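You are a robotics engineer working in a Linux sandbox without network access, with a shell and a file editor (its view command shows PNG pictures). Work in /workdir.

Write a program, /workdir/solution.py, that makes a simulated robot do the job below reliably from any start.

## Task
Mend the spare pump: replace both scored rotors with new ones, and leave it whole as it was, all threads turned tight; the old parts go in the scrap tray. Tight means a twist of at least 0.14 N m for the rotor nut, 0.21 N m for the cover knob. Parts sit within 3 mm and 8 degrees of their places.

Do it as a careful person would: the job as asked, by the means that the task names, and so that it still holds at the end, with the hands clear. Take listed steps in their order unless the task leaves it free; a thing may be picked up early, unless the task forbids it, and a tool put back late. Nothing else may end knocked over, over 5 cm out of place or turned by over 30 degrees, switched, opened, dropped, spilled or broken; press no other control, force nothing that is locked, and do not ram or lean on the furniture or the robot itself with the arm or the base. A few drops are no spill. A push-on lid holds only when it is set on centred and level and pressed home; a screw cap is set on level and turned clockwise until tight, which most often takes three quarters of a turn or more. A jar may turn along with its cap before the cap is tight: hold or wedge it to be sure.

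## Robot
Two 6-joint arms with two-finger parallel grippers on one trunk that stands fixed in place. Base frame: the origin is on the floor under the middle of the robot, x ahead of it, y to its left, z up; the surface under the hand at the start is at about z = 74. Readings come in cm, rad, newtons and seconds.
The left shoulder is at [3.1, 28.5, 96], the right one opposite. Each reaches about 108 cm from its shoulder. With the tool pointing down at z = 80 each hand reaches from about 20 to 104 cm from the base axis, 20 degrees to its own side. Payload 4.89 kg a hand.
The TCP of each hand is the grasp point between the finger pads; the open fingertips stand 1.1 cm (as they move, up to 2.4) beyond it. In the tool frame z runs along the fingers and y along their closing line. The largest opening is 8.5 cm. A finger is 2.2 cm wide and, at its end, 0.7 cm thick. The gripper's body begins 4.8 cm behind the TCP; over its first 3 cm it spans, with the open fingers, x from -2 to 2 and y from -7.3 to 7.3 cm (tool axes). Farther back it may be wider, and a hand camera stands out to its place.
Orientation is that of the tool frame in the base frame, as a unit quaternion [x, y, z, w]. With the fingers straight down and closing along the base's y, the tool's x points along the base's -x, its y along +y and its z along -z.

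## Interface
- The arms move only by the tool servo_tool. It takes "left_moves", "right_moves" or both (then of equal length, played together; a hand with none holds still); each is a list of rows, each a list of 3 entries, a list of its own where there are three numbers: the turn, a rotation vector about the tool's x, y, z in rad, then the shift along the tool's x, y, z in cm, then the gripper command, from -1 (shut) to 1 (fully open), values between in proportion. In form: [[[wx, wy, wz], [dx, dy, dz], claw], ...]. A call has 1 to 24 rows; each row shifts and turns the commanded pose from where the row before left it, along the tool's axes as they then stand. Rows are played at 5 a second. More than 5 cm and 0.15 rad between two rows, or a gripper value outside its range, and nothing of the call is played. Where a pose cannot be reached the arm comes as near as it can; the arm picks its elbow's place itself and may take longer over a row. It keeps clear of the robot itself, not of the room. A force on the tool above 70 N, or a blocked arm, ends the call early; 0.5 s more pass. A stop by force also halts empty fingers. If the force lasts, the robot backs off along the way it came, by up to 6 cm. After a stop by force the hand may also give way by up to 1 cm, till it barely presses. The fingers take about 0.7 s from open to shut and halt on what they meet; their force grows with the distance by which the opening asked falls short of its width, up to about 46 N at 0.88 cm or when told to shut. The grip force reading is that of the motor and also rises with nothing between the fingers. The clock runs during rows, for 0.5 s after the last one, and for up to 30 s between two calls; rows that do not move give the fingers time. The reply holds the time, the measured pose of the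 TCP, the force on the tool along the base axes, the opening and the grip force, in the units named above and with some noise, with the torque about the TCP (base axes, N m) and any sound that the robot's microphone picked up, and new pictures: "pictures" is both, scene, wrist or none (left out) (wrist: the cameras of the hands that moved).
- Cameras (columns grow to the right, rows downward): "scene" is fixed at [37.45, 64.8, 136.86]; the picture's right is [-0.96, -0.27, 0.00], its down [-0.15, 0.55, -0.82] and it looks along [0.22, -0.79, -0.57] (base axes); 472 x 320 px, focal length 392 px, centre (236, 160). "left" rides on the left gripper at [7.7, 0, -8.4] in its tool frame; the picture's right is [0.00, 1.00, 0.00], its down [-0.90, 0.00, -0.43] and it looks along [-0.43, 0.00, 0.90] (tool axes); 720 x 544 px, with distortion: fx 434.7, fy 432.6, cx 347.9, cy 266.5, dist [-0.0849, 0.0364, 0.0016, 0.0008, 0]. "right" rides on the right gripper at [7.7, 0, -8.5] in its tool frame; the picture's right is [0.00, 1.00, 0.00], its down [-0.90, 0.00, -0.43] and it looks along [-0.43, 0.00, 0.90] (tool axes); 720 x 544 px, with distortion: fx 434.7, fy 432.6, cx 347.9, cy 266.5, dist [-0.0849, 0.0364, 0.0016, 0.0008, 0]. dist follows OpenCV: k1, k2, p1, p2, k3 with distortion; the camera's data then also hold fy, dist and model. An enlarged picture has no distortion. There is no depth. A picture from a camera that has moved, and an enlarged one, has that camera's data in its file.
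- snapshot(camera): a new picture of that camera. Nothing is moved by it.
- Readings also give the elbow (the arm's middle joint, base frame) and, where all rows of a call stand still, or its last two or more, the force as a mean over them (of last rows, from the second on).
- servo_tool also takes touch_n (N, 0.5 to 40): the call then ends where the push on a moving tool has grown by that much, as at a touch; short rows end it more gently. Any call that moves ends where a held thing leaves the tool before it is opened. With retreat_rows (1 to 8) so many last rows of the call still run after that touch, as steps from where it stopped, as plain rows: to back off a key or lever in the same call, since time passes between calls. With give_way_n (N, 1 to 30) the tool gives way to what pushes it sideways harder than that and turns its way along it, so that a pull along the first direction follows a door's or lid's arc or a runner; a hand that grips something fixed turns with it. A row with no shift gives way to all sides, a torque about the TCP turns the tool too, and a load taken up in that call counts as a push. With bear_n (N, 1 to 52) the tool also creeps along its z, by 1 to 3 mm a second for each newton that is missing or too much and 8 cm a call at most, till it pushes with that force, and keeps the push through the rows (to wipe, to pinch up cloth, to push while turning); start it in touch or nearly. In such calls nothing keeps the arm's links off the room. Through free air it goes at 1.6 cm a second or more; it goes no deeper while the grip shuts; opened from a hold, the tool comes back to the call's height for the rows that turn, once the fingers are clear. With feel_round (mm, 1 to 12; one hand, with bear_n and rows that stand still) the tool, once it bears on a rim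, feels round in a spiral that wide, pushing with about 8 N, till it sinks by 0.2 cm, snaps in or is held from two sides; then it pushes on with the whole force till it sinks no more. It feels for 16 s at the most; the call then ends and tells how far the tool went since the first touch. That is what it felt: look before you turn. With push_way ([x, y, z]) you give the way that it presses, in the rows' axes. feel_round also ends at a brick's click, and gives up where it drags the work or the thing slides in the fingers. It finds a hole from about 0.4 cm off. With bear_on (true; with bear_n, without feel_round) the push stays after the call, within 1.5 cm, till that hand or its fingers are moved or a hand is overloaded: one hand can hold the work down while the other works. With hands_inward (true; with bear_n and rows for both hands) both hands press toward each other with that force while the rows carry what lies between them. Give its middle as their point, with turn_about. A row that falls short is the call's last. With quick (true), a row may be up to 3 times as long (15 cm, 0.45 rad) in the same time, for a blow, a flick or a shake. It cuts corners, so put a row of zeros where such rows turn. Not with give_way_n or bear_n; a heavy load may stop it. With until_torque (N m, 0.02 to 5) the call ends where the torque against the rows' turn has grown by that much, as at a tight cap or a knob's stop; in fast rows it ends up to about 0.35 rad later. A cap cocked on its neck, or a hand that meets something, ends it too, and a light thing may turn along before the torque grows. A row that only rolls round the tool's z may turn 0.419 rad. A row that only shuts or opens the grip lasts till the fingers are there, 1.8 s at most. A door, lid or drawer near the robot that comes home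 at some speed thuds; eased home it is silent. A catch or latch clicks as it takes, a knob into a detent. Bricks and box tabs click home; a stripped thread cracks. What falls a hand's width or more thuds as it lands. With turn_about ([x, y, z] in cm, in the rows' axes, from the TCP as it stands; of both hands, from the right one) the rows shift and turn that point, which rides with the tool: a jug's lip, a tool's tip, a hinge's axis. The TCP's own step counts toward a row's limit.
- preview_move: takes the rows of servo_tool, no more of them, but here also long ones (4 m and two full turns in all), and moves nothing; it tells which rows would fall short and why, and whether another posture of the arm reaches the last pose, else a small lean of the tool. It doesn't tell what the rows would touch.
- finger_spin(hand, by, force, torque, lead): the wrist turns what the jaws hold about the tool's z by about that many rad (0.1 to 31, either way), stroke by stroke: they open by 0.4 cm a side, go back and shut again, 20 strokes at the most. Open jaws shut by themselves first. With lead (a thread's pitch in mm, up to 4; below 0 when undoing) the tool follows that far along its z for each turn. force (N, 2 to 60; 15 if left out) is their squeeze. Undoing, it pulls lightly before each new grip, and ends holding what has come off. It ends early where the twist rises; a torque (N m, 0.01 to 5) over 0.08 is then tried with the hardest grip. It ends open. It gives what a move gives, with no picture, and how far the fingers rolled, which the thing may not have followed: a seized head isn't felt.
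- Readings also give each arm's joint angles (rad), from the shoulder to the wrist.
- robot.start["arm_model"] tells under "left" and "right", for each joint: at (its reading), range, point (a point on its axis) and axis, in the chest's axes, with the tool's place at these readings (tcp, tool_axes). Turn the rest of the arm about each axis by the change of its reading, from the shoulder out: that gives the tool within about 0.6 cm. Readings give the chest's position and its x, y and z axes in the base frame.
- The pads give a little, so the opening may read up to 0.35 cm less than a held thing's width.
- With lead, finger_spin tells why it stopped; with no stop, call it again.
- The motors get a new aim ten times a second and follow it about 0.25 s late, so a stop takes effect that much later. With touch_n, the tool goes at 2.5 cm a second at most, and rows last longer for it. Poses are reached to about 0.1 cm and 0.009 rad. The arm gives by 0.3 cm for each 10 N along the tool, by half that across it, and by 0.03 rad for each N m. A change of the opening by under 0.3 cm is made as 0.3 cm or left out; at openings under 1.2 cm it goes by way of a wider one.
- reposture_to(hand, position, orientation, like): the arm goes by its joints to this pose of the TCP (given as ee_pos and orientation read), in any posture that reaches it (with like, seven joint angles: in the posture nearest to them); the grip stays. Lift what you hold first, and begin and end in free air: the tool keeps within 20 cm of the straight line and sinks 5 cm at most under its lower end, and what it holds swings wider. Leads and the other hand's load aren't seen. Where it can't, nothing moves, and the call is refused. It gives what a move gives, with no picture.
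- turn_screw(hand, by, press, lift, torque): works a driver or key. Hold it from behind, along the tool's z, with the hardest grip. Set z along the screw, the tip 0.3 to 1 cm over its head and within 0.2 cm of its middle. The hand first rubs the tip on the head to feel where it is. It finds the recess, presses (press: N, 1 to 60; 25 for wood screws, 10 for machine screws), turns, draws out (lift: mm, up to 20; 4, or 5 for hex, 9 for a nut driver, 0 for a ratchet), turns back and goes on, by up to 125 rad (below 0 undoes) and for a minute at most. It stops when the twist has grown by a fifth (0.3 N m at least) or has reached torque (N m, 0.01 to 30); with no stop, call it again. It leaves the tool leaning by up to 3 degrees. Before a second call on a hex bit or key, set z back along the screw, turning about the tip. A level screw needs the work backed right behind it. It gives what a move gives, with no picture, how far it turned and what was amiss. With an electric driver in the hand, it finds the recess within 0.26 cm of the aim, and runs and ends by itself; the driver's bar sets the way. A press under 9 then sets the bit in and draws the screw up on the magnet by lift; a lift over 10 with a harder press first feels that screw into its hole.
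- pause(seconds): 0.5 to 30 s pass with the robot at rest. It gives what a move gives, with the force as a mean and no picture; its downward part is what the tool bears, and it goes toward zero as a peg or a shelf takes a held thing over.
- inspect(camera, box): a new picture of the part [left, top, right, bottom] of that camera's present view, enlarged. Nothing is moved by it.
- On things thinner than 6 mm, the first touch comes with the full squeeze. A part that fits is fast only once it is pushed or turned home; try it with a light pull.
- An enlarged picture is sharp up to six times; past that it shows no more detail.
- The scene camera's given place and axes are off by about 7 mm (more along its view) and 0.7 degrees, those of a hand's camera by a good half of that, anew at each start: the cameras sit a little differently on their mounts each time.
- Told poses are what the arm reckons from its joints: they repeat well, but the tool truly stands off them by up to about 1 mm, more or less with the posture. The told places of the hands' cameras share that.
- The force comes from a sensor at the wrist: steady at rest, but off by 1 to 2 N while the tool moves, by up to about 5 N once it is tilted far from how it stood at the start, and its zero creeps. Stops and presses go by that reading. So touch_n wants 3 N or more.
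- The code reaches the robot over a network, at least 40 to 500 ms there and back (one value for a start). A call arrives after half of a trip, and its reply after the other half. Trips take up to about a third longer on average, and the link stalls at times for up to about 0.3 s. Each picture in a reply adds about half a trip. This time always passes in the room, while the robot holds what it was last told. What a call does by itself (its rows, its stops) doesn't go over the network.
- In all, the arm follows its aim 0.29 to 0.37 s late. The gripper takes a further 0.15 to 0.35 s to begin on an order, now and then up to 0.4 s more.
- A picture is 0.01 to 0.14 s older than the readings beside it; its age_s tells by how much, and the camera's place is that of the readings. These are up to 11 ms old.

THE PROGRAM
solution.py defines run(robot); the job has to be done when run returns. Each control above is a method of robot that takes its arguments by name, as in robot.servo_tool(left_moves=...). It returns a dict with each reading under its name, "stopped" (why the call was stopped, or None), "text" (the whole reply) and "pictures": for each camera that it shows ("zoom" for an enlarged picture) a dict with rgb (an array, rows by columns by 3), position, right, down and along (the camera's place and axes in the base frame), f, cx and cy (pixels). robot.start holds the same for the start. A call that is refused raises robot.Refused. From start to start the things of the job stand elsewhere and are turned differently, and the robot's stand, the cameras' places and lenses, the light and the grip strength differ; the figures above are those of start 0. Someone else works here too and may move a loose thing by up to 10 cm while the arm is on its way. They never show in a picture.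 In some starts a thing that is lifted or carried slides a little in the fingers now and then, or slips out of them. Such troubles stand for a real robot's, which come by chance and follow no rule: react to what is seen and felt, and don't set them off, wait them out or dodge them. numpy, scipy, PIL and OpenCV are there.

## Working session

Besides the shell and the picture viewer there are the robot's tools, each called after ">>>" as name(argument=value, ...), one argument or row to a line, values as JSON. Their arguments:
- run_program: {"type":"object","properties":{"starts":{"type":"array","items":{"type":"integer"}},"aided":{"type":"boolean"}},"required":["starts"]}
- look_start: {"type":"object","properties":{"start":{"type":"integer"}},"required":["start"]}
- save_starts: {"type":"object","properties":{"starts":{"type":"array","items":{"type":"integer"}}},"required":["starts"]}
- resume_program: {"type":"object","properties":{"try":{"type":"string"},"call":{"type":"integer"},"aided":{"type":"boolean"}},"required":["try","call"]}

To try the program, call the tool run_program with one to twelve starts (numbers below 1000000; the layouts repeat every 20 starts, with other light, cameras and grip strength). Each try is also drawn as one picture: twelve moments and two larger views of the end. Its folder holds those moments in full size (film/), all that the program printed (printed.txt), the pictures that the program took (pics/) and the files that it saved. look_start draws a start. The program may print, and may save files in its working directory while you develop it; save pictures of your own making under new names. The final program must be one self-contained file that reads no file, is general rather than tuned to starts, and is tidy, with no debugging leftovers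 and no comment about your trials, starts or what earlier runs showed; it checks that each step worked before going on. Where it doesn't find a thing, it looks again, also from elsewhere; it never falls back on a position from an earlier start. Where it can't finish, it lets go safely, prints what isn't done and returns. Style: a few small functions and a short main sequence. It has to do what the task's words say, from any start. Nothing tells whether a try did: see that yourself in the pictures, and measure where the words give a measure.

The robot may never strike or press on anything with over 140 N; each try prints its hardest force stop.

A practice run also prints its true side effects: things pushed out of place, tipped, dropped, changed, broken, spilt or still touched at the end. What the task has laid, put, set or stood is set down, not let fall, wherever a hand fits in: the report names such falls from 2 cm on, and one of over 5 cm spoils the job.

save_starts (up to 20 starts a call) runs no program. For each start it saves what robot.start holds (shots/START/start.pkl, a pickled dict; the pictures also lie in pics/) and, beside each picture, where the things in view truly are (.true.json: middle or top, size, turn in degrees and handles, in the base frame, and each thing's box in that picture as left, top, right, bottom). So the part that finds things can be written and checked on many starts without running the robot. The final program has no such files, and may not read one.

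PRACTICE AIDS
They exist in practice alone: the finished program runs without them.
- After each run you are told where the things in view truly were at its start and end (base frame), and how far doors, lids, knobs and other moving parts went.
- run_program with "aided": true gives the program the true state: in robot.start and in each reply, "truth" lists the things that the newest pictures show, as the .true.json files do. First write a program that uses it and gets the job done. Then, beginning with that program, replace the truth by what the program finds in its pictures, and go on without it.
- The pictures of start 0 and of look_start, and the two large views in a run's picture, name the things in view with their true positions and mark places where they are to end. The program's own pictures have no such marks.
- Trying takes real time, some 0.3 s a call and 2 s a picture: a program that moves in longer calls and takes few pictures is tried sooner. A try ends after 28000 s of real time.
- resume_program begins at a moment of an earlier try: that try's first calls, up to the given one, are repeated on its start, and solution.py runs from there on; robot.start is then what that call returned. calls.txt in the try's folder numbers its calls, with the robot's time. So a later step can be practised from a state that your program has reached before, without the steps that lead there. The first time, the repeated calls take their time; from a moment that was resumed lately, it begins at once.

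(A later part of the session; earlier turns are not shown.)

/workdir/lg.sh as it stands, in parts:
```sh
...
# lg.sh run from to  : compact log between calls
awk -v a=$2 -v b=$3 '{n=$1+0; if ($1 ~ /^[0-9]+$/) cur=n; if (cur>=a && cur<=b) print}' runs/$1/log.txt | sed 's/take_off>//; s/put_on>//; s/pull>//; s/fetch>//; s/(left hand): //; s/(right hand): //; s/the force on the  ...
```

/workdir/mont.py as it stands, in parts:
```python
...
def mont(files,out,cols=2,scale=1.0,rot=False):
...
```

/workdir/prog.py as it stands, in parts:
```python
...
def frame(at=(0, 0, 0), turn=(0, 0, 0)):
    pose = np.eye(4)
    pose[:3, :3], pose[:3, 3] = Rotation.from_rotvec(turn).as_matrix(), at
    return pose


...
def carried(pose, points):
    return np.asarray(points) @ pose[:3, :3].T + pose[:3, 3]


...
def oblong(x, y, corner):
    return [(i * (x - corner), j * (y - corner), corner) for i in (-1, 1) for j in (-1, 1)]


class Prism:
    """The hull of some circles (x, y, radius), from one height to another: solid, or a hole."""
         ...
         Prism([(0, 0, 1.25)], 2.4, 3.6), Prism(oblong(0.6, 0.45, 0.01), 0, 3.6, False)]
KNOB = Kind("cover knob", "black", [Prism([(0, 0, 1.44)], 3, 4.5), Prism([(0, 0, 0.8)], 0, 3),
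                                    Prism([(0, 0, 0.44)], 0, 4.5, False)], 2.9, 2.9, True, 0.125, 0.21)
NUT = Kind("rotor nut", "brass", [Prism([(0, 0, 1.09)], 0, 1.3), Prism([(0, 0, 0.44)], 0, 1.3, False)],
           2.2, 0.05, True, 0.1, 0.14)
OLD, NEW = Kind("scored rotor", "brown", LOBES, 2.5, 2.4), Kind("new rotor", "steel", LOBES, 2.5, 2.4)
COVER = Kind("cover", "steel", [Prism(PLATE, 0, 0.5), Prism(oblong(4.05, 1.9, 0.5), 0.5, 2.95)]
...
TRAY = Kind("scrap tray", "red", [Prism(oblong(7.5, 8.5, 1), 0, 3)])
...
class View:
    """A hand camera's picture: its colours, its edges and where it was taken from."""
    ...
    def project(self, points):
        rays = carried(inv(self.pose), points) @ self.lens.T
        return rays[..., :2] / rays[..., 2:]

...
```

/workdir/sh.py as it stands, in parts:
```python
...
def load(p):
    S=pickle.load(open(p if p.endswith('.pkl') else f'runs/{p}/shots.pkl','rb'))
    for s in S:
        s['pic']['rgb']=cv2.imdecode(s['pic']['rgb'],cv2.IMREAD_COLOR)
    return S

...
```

View /workdir/v/a.png

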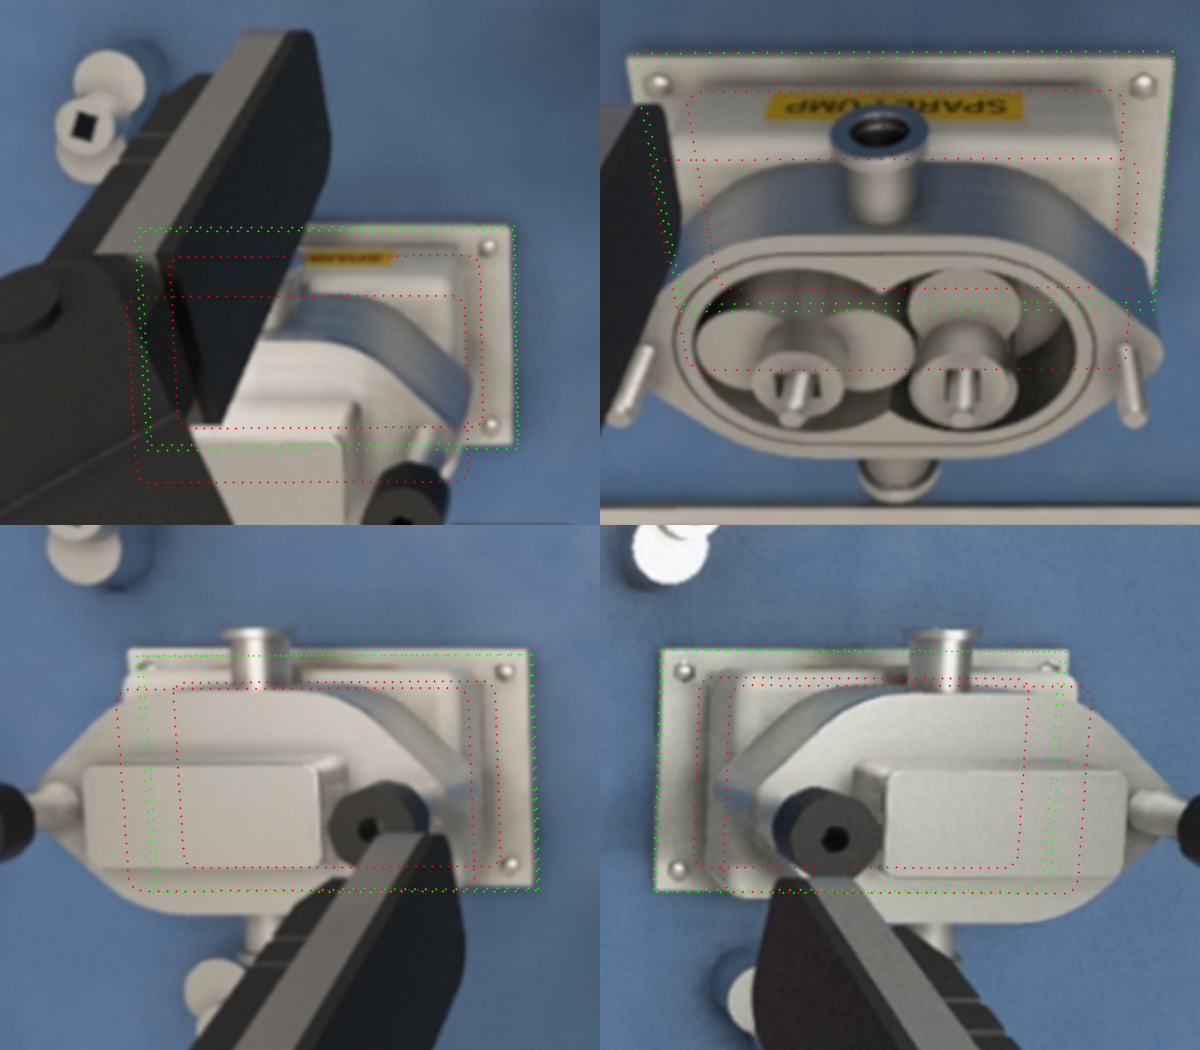

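```bash
cd /workdir && for s in 0 3 10 15 6; do echo "--- $s: $(grep -h '## .*pump' runs/013_start$s/log.txt | sed 's/.*pump//' | tr '\n' ' ')"; awk '/=====/{n=$2" "$3" "$4} /touch_n.: 4/{printf "%s %s: ", n, $3; match($0,/\[[^]]*\]/); p=substr($0,RSTART+1,RLENGTH-2); split(p,a," "); match($0,/e\[[^]]*\]/); q=substr($0,RSTART+2,RLENGTH-3); split(q,b," "); printf "%s (%s) %s\n", a[3], b[3], ($4 ~ /set_down/ ? "table":"seat")}' runs/013_start$s/log.txt | sed 's/take_off //; s/put_on //; s/cover knob/knob/; s/rotor nut/nut/; s/scrap scored rotor/old/; s/new rotor/new/' | tr '\n' ';'; echo; done
```

```text
--- 0:  r [71.35  0.59 73.79] y90.3 t0.0  l [71.46  0.6  74.03] y90.0 t0.0 
knob l: 79.48 (0.72) table;knob r: 79.24 (0.77) table;cover 2 l: 77.35 (0.79) table;nut l: 76.49 (0.61) table;nut r: 76.39 (0.83) table;old r: 79.17 (0.81) table;old r: 79.15 (0.78) table;new l: 84.31 (0.64) seat;new l: 84.33 (0.61) seat;nut l: 76.67 (0.78) table;nut l: 76.67 (0.79) table;nut l: 86.37 (0.63) seat;nut r: 76.42 (0.79) table;nut r: 86.11 (0.65) seat;cover 2 l: 85.13 (0.63) seat;knob l: 88.54 (0.59) seat;knob r: 79.22 (0.82) table;knob r: 79.23 (0.83) table;knob r: 79.24 (0.81) table;knob r: 88.35 (0.61) seat;
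--- 3:  r [76.5   0.51 74.01] y90.1 t0.0  l [76.46  0.53 73.99] y89.6 t0.0 
knob l: 79.45 (0.79) table;knob r: 79.41 (0.77) table;cover 2 l: 77.34 (0.78) table;nut l: 76.45 (0.66) table;nut r: 76.45 (0.61) table;old r: 79.38 (0.79) table;old r: 79.35 (0.79) table;new l: 84.28 (0.6) seat;new r: 79.21 (0.79) table;new r: 84.31 (0.6) seat;nut l: 86.32 (0.66) seat;nut r: 86.34 (0.67) seat;cover 2 l: 85.1 (0.62) seat;knob l: 88.52 (0.58) seat;knob r: 79.49 (0.82) table;knob r: 88.56 (0.64) seat;
--- 10:  r [81.47 -4.45 73.89] y89.8 t0.0  l [81.47 -4.48 74.01] y90.0 t0.0 
knob l: 79.51 (0.85) table;knob r: 79.33 (0.74) table;cover 2 r: 77.23 (0.79) table;nut r: 76.42 (0.69) table;nut r: 76.4 (0.69) table;old r: 79.27 (0.78) table;old r: 79.28 (0.81) table;new l: 84.29 (0.62) seat;new r: 79.05 (0.81) table;new r: 84.18 (0.58) seat;nut r: 86.2 (0.63) seat;nut r: 86.25 (0.65) seat;cover 2 r: 85. (0.59) seat;knob l: 88.53 (0.48) seat;knob r: 79.36 (0.8) table;knob r: 79.33 (0.81) table;knob r: 88.38 (0.6) seat;
--- 15:  r [81.37  0.48 73.78] y90.4 t0.0  l [81.39  0.49 73.95] y89.9 t0.0 
knob l: 79.41 (0.74) table;knob r: 79.24 (0.79) table;cover 2 l: 77.19 (0.82) table;nut l: 76.45 (0.72) table;nut r: 76.4 (0.82) table;old r: 79.22 (0.81) table;old r: 79.19 (0.79) table;new l: 84.21 (0.6) seat;new r: 84.43 (0.61) seat;nut l: 76.53 (0.8) table;nut l: 76.58 (0.79) table;nut l: 86.28 (0.64) seat;nut r: 76.41 (0.79) table;nut r: 86.16 (0.64) seat;cover 2 l: 87.14 (2.61) seat;cover 2 l: 84.99 (0.46) seat;knob l: 79.45 (0.61) table;knob l: 79.4 (0.62) table;knob l: 79.37 (0.61) table;knob l: 79.38 (0.6) table;knob l: 79.31 (0.75) table;knob l: 79.45 (0.81) table;
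--- 6:  r [81.45  0.48 73.83] y90.2 t0.0  l [81.46  0.52 73.94] y89.5 t0.0 
knob l: 79.4 (0.77) table;knob r: 79.06 (0.53) table;
```

```bash
cd /workdir && cp prog.py prog_v1.py && python3 - <<'E'
import pickle,numpy as np
np.set_printoptions(precision=2,suppress=True)
s=pickle.load(open('shots/0/start.pkl','rb'))
for k,v in s['arm_model']['left'].items(): print(k,v)
print(s['chest position'])
E
cat > t22.py <<'E'
import prog as P, sh, numpy as np, cv2, mont
mR=P.frame([-0.114, 0.021, 0.786],[-0.00044, 0.00172, -0.00234])
tray=P.frame((80.7,-26.6,74.0),(0,0,np.radians(-105)))
out=[]
for n in 222,14:
    p=sh.pic('013_start3',n,'right'); v=P.View(p,mR)
    im=cv2.undistort(p['rgb'],v.lens,np.array(p['dist']))[:,:,::-1].copy()
    S=2.5; im=cv2.resize(im,None,fx=S,fy=S,interpolation=cv2.INTER_CUBIC)
    for pr,col in (P.TRAY.shape[0],(0,255,0)),(P.Prism(P.oblong(7.0,8.0,0.6),0.4,3),(255,255,0)):
        for u,w in (v.project(P.carried(tray,pr.points))+0.5)*S: cv2.circle(im,(int(u),int(w)),1,col,-1)
    c=(v.project(P.carried(tray,(0,0,1)))*S).astype(int)
    x0=np.clip(c[0]-450,0,im.shape[1]-900);y0=np.clip(c[1]-450,0,im.shape[0]-900)
    out.append(cv2.resize(im[y0:y0+900,x0:x0+900],None,fx=.7,fy=.7,interpolation=cv2.INTER_AREA))
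mont.mont(out,'v/a.png',2)
E
python3 t22.py
```

```text
at [0.21415, 0.04485, 0.00017, 1.5516, 1.5968, 1.57045, 0.2145]
range [[-2.96706, 2.96706], [-1.65806, 1.95477], [0.0, 0.0], [0.03491, 2.86234], [-1.15192, 4.76475], [-2.96706, 2.96706], [-3.05433, 3.05433]]
point [[6.0, 42.0, 0.0], [3.07, 28.52, 0.0], [3.07, 28.52, 0.0], [7.71, 40.91, 42.46], [46.0, 32.59, 41.45], [43.31, 20.18, 41.45], [53.08, 18.05, 31.45]]
axis [[0.0, 0.0, -1.0], [0.2125, 0.9772, 0.0], [0.0, 0.0, 0.0], [0.2125, 0.9772, 0.0], [-0.2125, -0.9772, 0.0], [0.9772, -0.2125, 0.0003], [-0.0002, 0.0004, 1.0]]
slides [False, False, False, False, False, False, False]
tcp [53.08, 18.04, 17.25]
tool_axes [[-1.0, -0.0004, -0.0002], [-0.0004, 1.0, -0.0004], [0.0002, -0.0004, -1.0]]
[-0.0, -0.0, 96.01]
```

View /workdir/v/a.png

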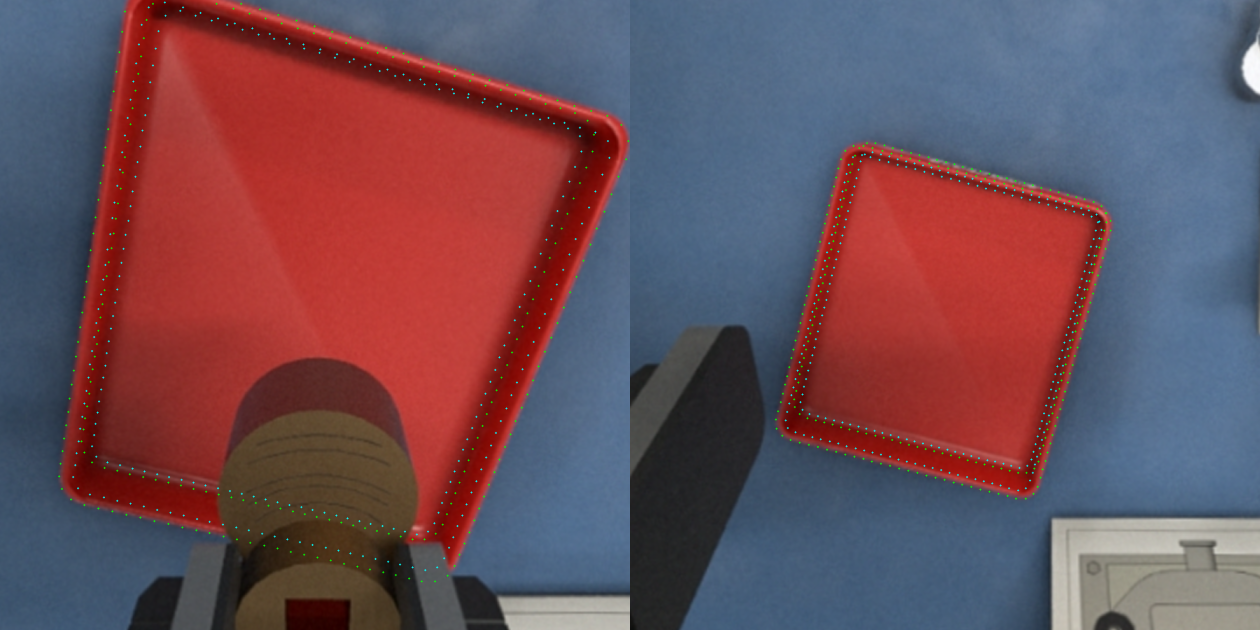

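```bash
cd /workdir && ls && sed -n 1,400p prog.py
```

```text
__pycache__
base.py
dev.py
lay.py
lg.sh
lib0.py
mont.py
mounts.pkl
pics
prog.py
prog_v1.py
runs
sh.py
shots
solution.py
start0
t1.py
t2.py
t20.py
t21.py
t22.py
t3.py
t4.py
t5.py
t6.py
t7.py
v
vis.py
"""Mends the spare pump: opens it, swaps both rotors and closes it again.

Lengths are in cm. A pose is a 4 x 4 matrix. A part's own frame lies in the middle of its foot, with x along
its length; the pump's lies on the table under its middle, with x toward the left stud.
"""
from dataclasses import dataclass
from functools import cache
from itertools import combinations

import cv2
import numpy as np
from numpy.linalg import inv, norm
from scipy.optimize import least_squares, minimize
from scipy.spatial import KDTree
from scipy.spatial.transform import Rotation

TABLE = 74.0                 # the table's height, until a hand has measured it
CRUISE = 19.5                # height of the TCP over the table at which a held part clears the pump
STUD, SHAFT = 6.8, 2.25      # distances from the pump's middle
STROKE = 5.8                 # the turn that a wrist makes in one go
RECOGNISED = 0.42            # least match of a part's outline with a picture
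LEVEL, FREE = np.eye(6)[[0, 1, 5]], np.eye(6)


class Mishap(Exception):
    """Something went wrong that another go may mend."""


# ---------------------------------------------------------------- poses and shapes

def frame(at=(0, 0, 0), turn=(0, 0, 0)):
    pose = np.eye(4)
    pose[:3, :3], pose[:3, 3] = Rotation.from_rotvec(turn).as_matrix(), at
    return pose


def tool(at, yaw=0.0, lean=0.0):
    """Fingers down. At yaw 0 they close along y and the camera is on the robot's side; lean lowers it."""
    return frame(at, (0, 0, yaw)) @ frame(turn=(0, np.pi - lean, 0))


def turned(pose, turn):
    return frame(pose[:3, 3], turn) @ frame(-pose[:3, 3]) @ pose


def raised(pose, by):
    return frame((0, 0, by)) @ pose


def carried(pose, points):
    return np.asarray(points) @ pose[:3, :3].T + pose[:3, 3]


def rotvec(pose):
    return Rotation.from_matrix(pose[:3, :3]).as_rotvec()


def yaw_of(pose):
    return np.arctan2(-pose[0, 1], pose[1, 1])


def tilt_of(pose):
    return np.arccos(np.clip(pose[2, 2], -1, 1))


def apart(a, b):
    return norm(a[:2, 3] - b[:2, 3])


def wrap(angle, period=2 * np.pi):
    return (angle + period / 2) % period - period / 2


def unit(vectors):
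    return vectors / (norm(vectors, axis=-1, keepdims=True) + 1e-9)


def oblong(x, y, corner):
    return [(i * (x - corner), j * (y - corner), corner) for i in (-1, 1) for j in (-1, 1)]


class Prism:
    """The hull of some circles (x, y, radius), from one height to another: solid, or a hole."""

    def __init__(self, circles, low, high, solid=True):
        angles = np.radians(np.arange(0, 360, 10))
        points = np.vstack([np.c_[x + r * np.cos(angles), y + r * np.sin(angles)] for x, y, r in circles])
        corners = cv2.convexHull(points.astype(np.float32))[:, 0]
        sides = np.roll(corners, -1, 0) - corners
        ends = np.r_[0, np.cumsum(norm(sides, axis=1))]
        spots = np.arange(0.05, ends[-1], max(0.15, ends[-1] / 120))
        side = np.searchsorted(ends, spots) - 1
        self.step, self.along = spots[1] - spots[0], unit(sides)[side]
        self.rim = corners[side] + self.along * (spots - ends[side])[:, None]
        outward = unit(sides) @ [[0, -1], [1, 0]]
        self.normals = np.r_[np.insert(outward, 2, 0, 1), [[0, 0, 1], [0, 0, -1]]]
        self.bounds = np.r_[(outward * corners).sum(1), high, -low] - 0.02
        self.points = np.vstack([np.insert(self.rim, 2, z, 1) for z in (low, high)])
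        self.low, self.high, self.solid = low, high, solid

    def edges(self, eye):
        """Points on both rims and on the flanks' outline, with the way that the edge runs at each."""
        sight = self.rim - eye[:2]
        facing = sight[:, 0] * self.along[:, 1] > sight[:, 1] * self.along[:, 0]
        flanks = [(x, y, z) for x, y in self.rim[(facing != np.roll(facing, 1)) & self.solid]
                  for z in np.arange(self.low + 0.1, self.high, self.step)]
        ways = np.r_[np.insert(np.r_[self.along, self.along], 2, 0, 1), np.tile([0, 0, 1], (len(flanks), 1))]
        return np.r_[self.points, np.reshape(flanks, (-1, 3))], ways * self.step

    def hides(self, points, eye):
        rate = (eye - points) @ self.normals.T + 1e-9
        crossing = (self.bounds - points @ self.normals.T) / rate
        return np.where(rate < 0, crossing, 0).max(1) < np.where(rate > 0, crossing, 1).min(1)


@dataclass(eq=False)
class Kind:
    name: str
    colour: str
    shape: list
    width: float = 0         # where it is gripped,
    ledge: float = 0         # and the height under which the fingertips must not go
    round: bool = False
    pitch: float = 0
    tight: float = 0         # N m

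    def __post_init__(self):
        self.points = np.vstack([prism.points for prism in self.shape])
        self.top, self.radius = self.points[:, 2].max(), norm(self.points[:, :2], axis=1).max()

    def outline(self, eye):
        points, ways = map(np.vstack, zip(*(prism.edges(eye) for prism in self.shape)))
        seen = ~np.any([prism.hides(points, eye) for prism in self.shape if prism.solid], 0)
        return points[seen], ways[seen]

    def resting(self, at, turn):
        """The pose with this turn in which the part's middle is over a point and its lowest spot level with it."""
        pose = turn @ frame((0, 0, -self.top / 2))
        return frame(np.subtract(at, (0, 0, carried(pose, self.points)[:, 2].min()))) @ pose


PLATE = [(x, 0, 4.3) for x in (SHAFT, -SHAFT)] + [(x, 0, 1.1) for x in (STUD, -STUD)]
LOBES = [Prism([(1.57, 0, 1.55)], 0, 2.4), Prism([(-1.57, 0, 1.55)], 0, 2.4), Prism([(0, 0, 1.25)], 0, 2.4),
         Prism([(0, 0, 1.25)], 2.4, 3.6), Prism(oblong(0.6, 0.45, 0.01), 0, 3.6, False)]
KNOB = Kind("cover knob", "black", [Prism([(0, 0, 1.44)], 3, 4.5), Prism([(0, 0, 0.8)], 0, 3),
                                    Prism([(0, 0, 0.44)], 0, 4.5, False)], 2.9, 2.9, True, 0.125, 0.21)
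NUT = Kind("rotor nut", "brass", [Prism([(0, 0, 1.09)], 0, 1.3), Prism([(0, 0, 0.44)], 0, 1.3, False)],
           2.2, 0.05, True, 0.1, 0.14)
OLD, NEW = Kind("scored rotor", "brown", LOBES, 2.5, 2.4), Kind("new rotor", "steel", LOBES, 2.5, 2.4)
COVER = Kind("cover", "steel", [Prism(PLATE, 0, 0.5), Prism(oblong(4.05, 1.9, 0.5), 0.5, 2.95)]
             + [Prism([(x, 0, 0.53)], 0, 0.5, False) for x in (STUD, -STUD)], 3.8, 0.8)
TRAY = Kind("scrap tray", "red", [Prism(oblong(7.5, 8.5, 1), 0, 3)])
PUMP = Kind("pump", "steel", [Prism(PLATE, 0, 7.8), Prism(oblong(1.3, 6.7, 0.1), 5.3, 7.8),
                              Prism(oblong(8.2, 5.2, 0.3), 0, 1)] + [Prism([(x, 0, 0.4)], 0, 10) for x in (STUD, -STUD)])


@dataclass(eq=False)
class Part:
    kind: Kind
    seat: np.ndarray = None  # its place, in the pump's frame
    pose: np.ndarray = None  # where it was last seen or put
    seated: bool = False


# ---------------------------------------------------------------- seeing

def edge_strength(slopes, way):
    """From 0 to 1: how plainly an edge runs this way."""
    x, y = way[..., 0], way[..., 1]
    across = slopes[..., 0] * y * y - 2 * slopes[..., 1] * x * y + slopes[..., 2] * x * x
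    lengthwise = slopes[..., 0] + slopes[..., 2] - across
    excess = (np.sqrt(across.clip(0)) - np.sqrt(lengthwise.clip(0))).clip(0)
    return excess / (excess + 0.03)


class View:
    """A hand camera's picture: its colours, its edges and where it was taken from."""

    def __init__(self, picture, mount):
        self.lens = np.array([[picture["f"], 0, picture["cx"]], [0, picture["fy"], picture["cy"]], [0, 0, 1]])
        self.told = np.r_[np.transpose([picture[k] for k in ("right", "down", "along", "position")]), [[0, 0, 0, 1]]]
        self.pose = self.told @ mount
        rgb = cv2.undistort(np.float32(picture["rgb"]), self.lens, np.array(picture["dist"]))
        dy, dx = np.gradient(cv2.GaussianBlur(np.log(rgb + 30), None, 1.0), axis=(0, 1))
        self.slopes = np.dstack([(dx * dx).mean(2), (dx * dy).mean(2), (dy * dy).mean(2)])
        self.edge_maps = cache(self.edge_maps)
        r, g, b = np.log(cv2.GaussianBlur(rgb, None, 1.5) + 10).transpose(2, 0, 1)
        rosy, yellow, light = (tone - np.median(tone[b - r > 0.3]) for tone in (r - g, g - b, (r + g + b) / 3))
        grey = (rosy + yellow > 0.3) & (rosy + yellow < 0.8)
        self.colours = dict(table=rosy + yellow < 0.3, black=grey & (light < -0.1), steel=grey & (light > -0.1),
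                            red=rosy > 0.8, brass=(rosy < 0.8) & (yellow > 0.85),
                            brown=(rosy < 0.8) & (yellow < 0.85) & (rosy + yellow > 0.8))

    def project(self, points):
        rays = carried(inv(self.pose), points) @ self.lens.T
        return rays[..., :2] / rays[..., 2:]

    def cast(self, pixel, height):
        ray = self.pose[:3, :3] @ inv(self.lens) @ np.r_[pixel, 1]
        return self.pose[:3, 3] + ray * (height - self.pose[2, 3]) / ray[2]

    def scale(self, point):
        """Pixels to a centimetre at this point."""
        return self.lens[0, 0] / carried(inv(self.pose), point)[2]

    def shows(self, colour, points):
        return cv2.remap(np.uint8(self.colours[colour]), np.float32(self.project(points)), None, cv2.INTER_NEAREST) > 0

    def patches(self, kind, height):
        """The middles of all patches of a part's colour and about its size, if they lie at this height."""
        mask = cv2.morphologyEx(np.uint8(self.colours[kind.colour]), cv2.MORPH_OPEN, np.ones((3, 3)))
        _, _, boxes, middles = cv2.connectedComponentsWithStats(mask)
        places = [self.cast(middle, height) for middle in middles[1:]]
        return [at for at, area in zip(places, boxes[1:, cv2.CC_STAT_AREA])
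                if 0.4 < area / (kind.radius * self.scale(at)) ** 2 < 7]

    def contrast(self, kind, pose):
        """From 0 to 1: how much more of a part's colour there is within its outline than round it."""
        inside = np.zeros(self.slopes.shape[:2], np.uint8)
        for prism in kind.shape:
            cv2.fillConvexPoly(inside, cv2.convexHull(np.int32(self.project(carried(pose, prism.points)))), 1)
        around = cv2.dilate(inside, np.ones((21, 21))) - inside
        mask = np.uint8(self.colours[kind.colour])
        return cv2.mean(mask, inside)[0] - cv2.mean(mask, around)[0]

    def edge_maps(self, grain):
        ways = np.float32([(np.cos(a), np.sin(a)) for a in np.arange(12) * np.pi / 12])
        maps = (cv2.dilate(edge_strength(self.slopes, way), np.ones((grain, grain)))[::grain, ::grain] for way in ways)
        return np.array([cv2.GaussianBlur(one, None, 1.2) for one in maps])

    def trace(self, pose, points, ways):
        pixels = self.project(carried(pose, points))
        ways = self.project(carried(pose, points + ways)) - pixels
        return pixels, unit(ways), norm(ways, axis=1)

    def slide(self, kind, guesses, reach, slack):
        """Moves each guess, by up to reach, to where its outline fits the picture best; the best come first."""
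        middles = [carried(pose, (0, 0, kind.top / 2)) for pose in guesses]
        grain = max(1, int(slack * self.scale(middles[0]) / 1.5))
        n = int(reach * self.scale(middles[0]) / grain) + 2
        maps, found = np.pad(self.edge_maps(grain), ((0, 0), (2 * n, 2 * n), (2 * n, 2 * n))), []
        for pose, middle in zip(guesses, middles):
            pixels, ways, lengths = self.trace(pose, *kind.outline(carried(inv(pose), self.pose[:3, 3])))
            bins = np.round(np.arctan2(ways[:, 1], ways[:, 0]) * 12 / np.pi).astype(int) % 12
            corners = np.round(pixels / grain + n).astype(int).clip(0, np.array(maps.shape[:0:-1]) - 2 * n - 1)
            votes = sum(w * maps[k, v:v + 2 * n + 1, u:u + 2 * n + 1] for k, (u, v), w in zip(bins, corners, lengths))
            shift = grain * (np.array(np.unravel_index(votes.argmax(), votes.shape)[::-1]) - n)
            found.append((votes.max() / lengths.sum(), frame(self.cast(self.project(middle) + shift, middle[2]) - middle) @ pose))
        return [pose for _, pose in sorted(found, key=lambda one: -one[0])]

    def refine(self, kind, pose, axes):
        """The best match near a pose, and its pose."""
        outline = kind.outline(carried(inv(pose), self.pose[:3, 3]))
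        middle = carried(pose, outline[0].mean(0))

        def moved(amounts):
            shift, turn = np.split(amounts @ axes, 2)
            return frame(middle + shift, turn / kind.radius) @ frame(-middle) @ pose

        def mismatch(amounts):
            pixels, ways, lengths = self.trace(moved(amounts), *outline)
            slopes = cv2.remap(self.slopes, np.float32([pixels]), None, cv2.INTER_CUBIC)[0]
            return -np.average(edge_strength(slopes, ways), weights=lengths)

        first = 0.06 * np.eye(len(axes) + 1, len(axes), -1)
        best = minimize(mismatch, first[0], method="Nelder-Mead", options=dict(initial_simplex=first, xatol=0.002))
        return -best.fun, moved(best.x)

    def fit(self, kind, guesses, reach, axes=LEVEL):
        """The match and pose of a part that lies about as one of the guesses has it."""
        slack = 0.065 * kind.radius
        guesses = self.slide(kind, guesses, reach, slack)[:5]
        for step in 0.044, 0.015:
            guesses = [turned(pose, (0, 0, by)) for pose in guesses for by in (-step, 0, step)]
            guesses = self.slide(kind, guesses, 2 * slack, slack / 3)[:5]
            slack /= 3
        return max((self.refine(kind, pose, axes) for pose in guesses[:3]), key=lambda one: one[0])


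# ---------------------------------------------------------------- moving

class Hand:
    def __init__(self, robot, side):
        self.robot, self.side, self.reply = robot, side, robot.start
        self.sign = 1 if side == "left" else -1
        self.shoulder = np.add(robot.start["chest position"], robot.start["arm_model"][side]["point"][0])
        self.aim, self.opening = self.pose, 8.5        # as commanded
        self.mount = np.eye(4)                         # how the camera sits off its told place
        self.pump = frame((0, 0, TABLE))               # the pump's pose as this arm reckons it
        self.part = self.hold = None                   # what it carries, and its pose in the tool's frame

    def read(self, name):
        return np.array(self.reply[f"{self.side}_{name}"])

    @property
    def pose(self):
        return frame(self.read("ee_pos"), Rotation.from_quat(self.read("orientation")).as_rotvec())

    @property
    def heading(self):
        """The yaw at which the wrist is in the middle of its range."""
        return -self.sign * self.read("joint angles")[0]

    def over(self, pose):
        return raised(pose, max(0, self.pump[2, 3] + CRUISE - pose[2, 3]))

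    def stretch(self, pose):
        """Above 0 where the arm can't get over a pose of the tool."""
        wrist = carried(self.over(pose), (0, 0, -24.2))
        return max(norm(wrist - self.shoulder) - 91, -self.sign * wrist[1] - 20)

    def play(self, poses, **options):
        """Moves through the poses; tells whether it got to the last."""
        for first in range(0, len(poses), 24):
            start, rows = self.aim, []
            for pose in poses[first:first + 24]:
                step = inv(self.aim) @ pose
                turn, shift = rotvec(step).round(4), step[:3, 3].round(2)
                if abs(turn[2]) > 0.149:
                    turn[:2] = shift[:2] = 0
                rows.append([turn.tolist(), shift.tolist(), self.opening / 4.25 - 1])
                self.aim = self.aim @ frame(shift, turn)
            self.reply = self.robot.servo_tool(**{f"{self.side}_moves": rows}, **options)
            why = self.reply["stopped"] or ("out of reach" if "out of reach" in self.reply["text"] else "")
            if "as was asked" in why:
                way = unit(self.aim[:3, 3] - start[:3, 3])
                self.aim = frame(way * (way @ (self.pose - self.aim)[:3, 3])) @ self.aim
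            elif why or "bear_n" in options:
                self.aim = self.pose
            if self.part and ("left the tool" in why or self.read("finger_gap") < 1.5):
                lost, self.part = self.part, None
                lost.pose = self.pose @ self.hold
                raise Mishap(f"the {lost.kind.name} slipped out of the fingers")
            if why and not options:
                raise Mishap(f"the {self.side} arm was stopped: {why}")
            if why:
                return False
        return True

    def line(self, start, goal, step=4.5):
        """Poses on the way from one to another; a wide turn is made first, the way round that the wrist can."""
        yaws = [wrap(yaw_of(pose) - self.heading) for pose in (start, goal)]
        roll, poses = yaws[1] - yaws[0], []
        if abs(roll) > 0.6:
            most = 0.41 if start[2, 2] < -0.9995 else 0.14
            poses = [turned(start, (0, 0, by)) for by in np.linspace(0, roll, int(abs(roll) / most) + 2)[1:]]
            start = poses[-1]
        shift, turn = goal[:3, 3] - start[:3, 3], rotvec(goal @ inv(start))
        count = int(max(norm(shift) / step, norm(turn) / 0.14)) + 1
        return poses + [frame(t * shift) @ turned(start, t * turn) for t in np.linspace(0, 1, count + 1)[1:]]

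    def go(self, *goals, step=4.5):
        self.play([pose for ends in zip((self.aim,) + goals, goals) for pose in self.line(*ends, step)] + [goals[-1]])
        error = inv(self.aim) @ self.pose
        self.aim = self.aim @ frame(0.25 * error[:3, 3], 0.25 * rotvec(error))

    def fly(self, goal):
        """Goes up, then across to a pose, or to over it if it is low."""
        goal = self.over(goal)
        self.go(self.over(self.aim), goal)

    def lower(self, goal, beyond, force, soft=0.6):
        """Comes down to a pose, or beyond it, till it touches; gives the height left over it."""
        if self.aim[2, 3] > goal[2, 3] + 5.5:
            self.go(raised(goal, 5))
        near = raised(goal, min(soft, self.aim[2, 3] - goal[2, 3]))
        self.play(self.line(self.aim, near, 0.5) + self.line(near, raised(goal, -beyond), 0.18), touch_n=force)
        return self.pose[2, 3] - goal[2, 3]

    def jaws(self, opening):
        self.opening = opening
        self.play([self.aim], pictures="none")
        return self.read("finger_gap")

    def let_go(self, pose):
        self.part.pose, self.part = pose, None
        self.jaws(min(8.5, self.read("finger_gap") + 1.1))
        self.go(raised(self.aim, 3), self.over(self.aim), step=3)

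    def look(self, pose=None):
        if pose is not None:
            self.opening = 0 if self.part else 8.5
            self.fly(pose)
        return View(self.robot.snapshot(camera=self.side)["pictures"][self.side], self.mount)

    def stroke(self, way, pitch, **options):
        """Grips and makes one stroke along a thread, clockwise if way is 1; tells whether it got to its end."""
        self.opening = 0
        return self.play([self.aim @ frame((0, 0, t * pitch / 2 / np.pi), (0, 0, t))
                          for t in np.linspace(0, way * STROKE, 16)], **options)

    def wind_back(self, axis, way, opening):
        """Opens and turns back for the next stroke; axis is a pose of the tool on the thread's line."""
        self.opening = opening
        goal = tool(axis[:3, 3], self.heading + way * STROKE / 2)
        self.play([self.aim] + self.line(self.aim, goal))


def grasp(part, yaw, lean=0.0):
    """The tool's pose for gripping a part as it lies, and the width that the jaws will find."""
```

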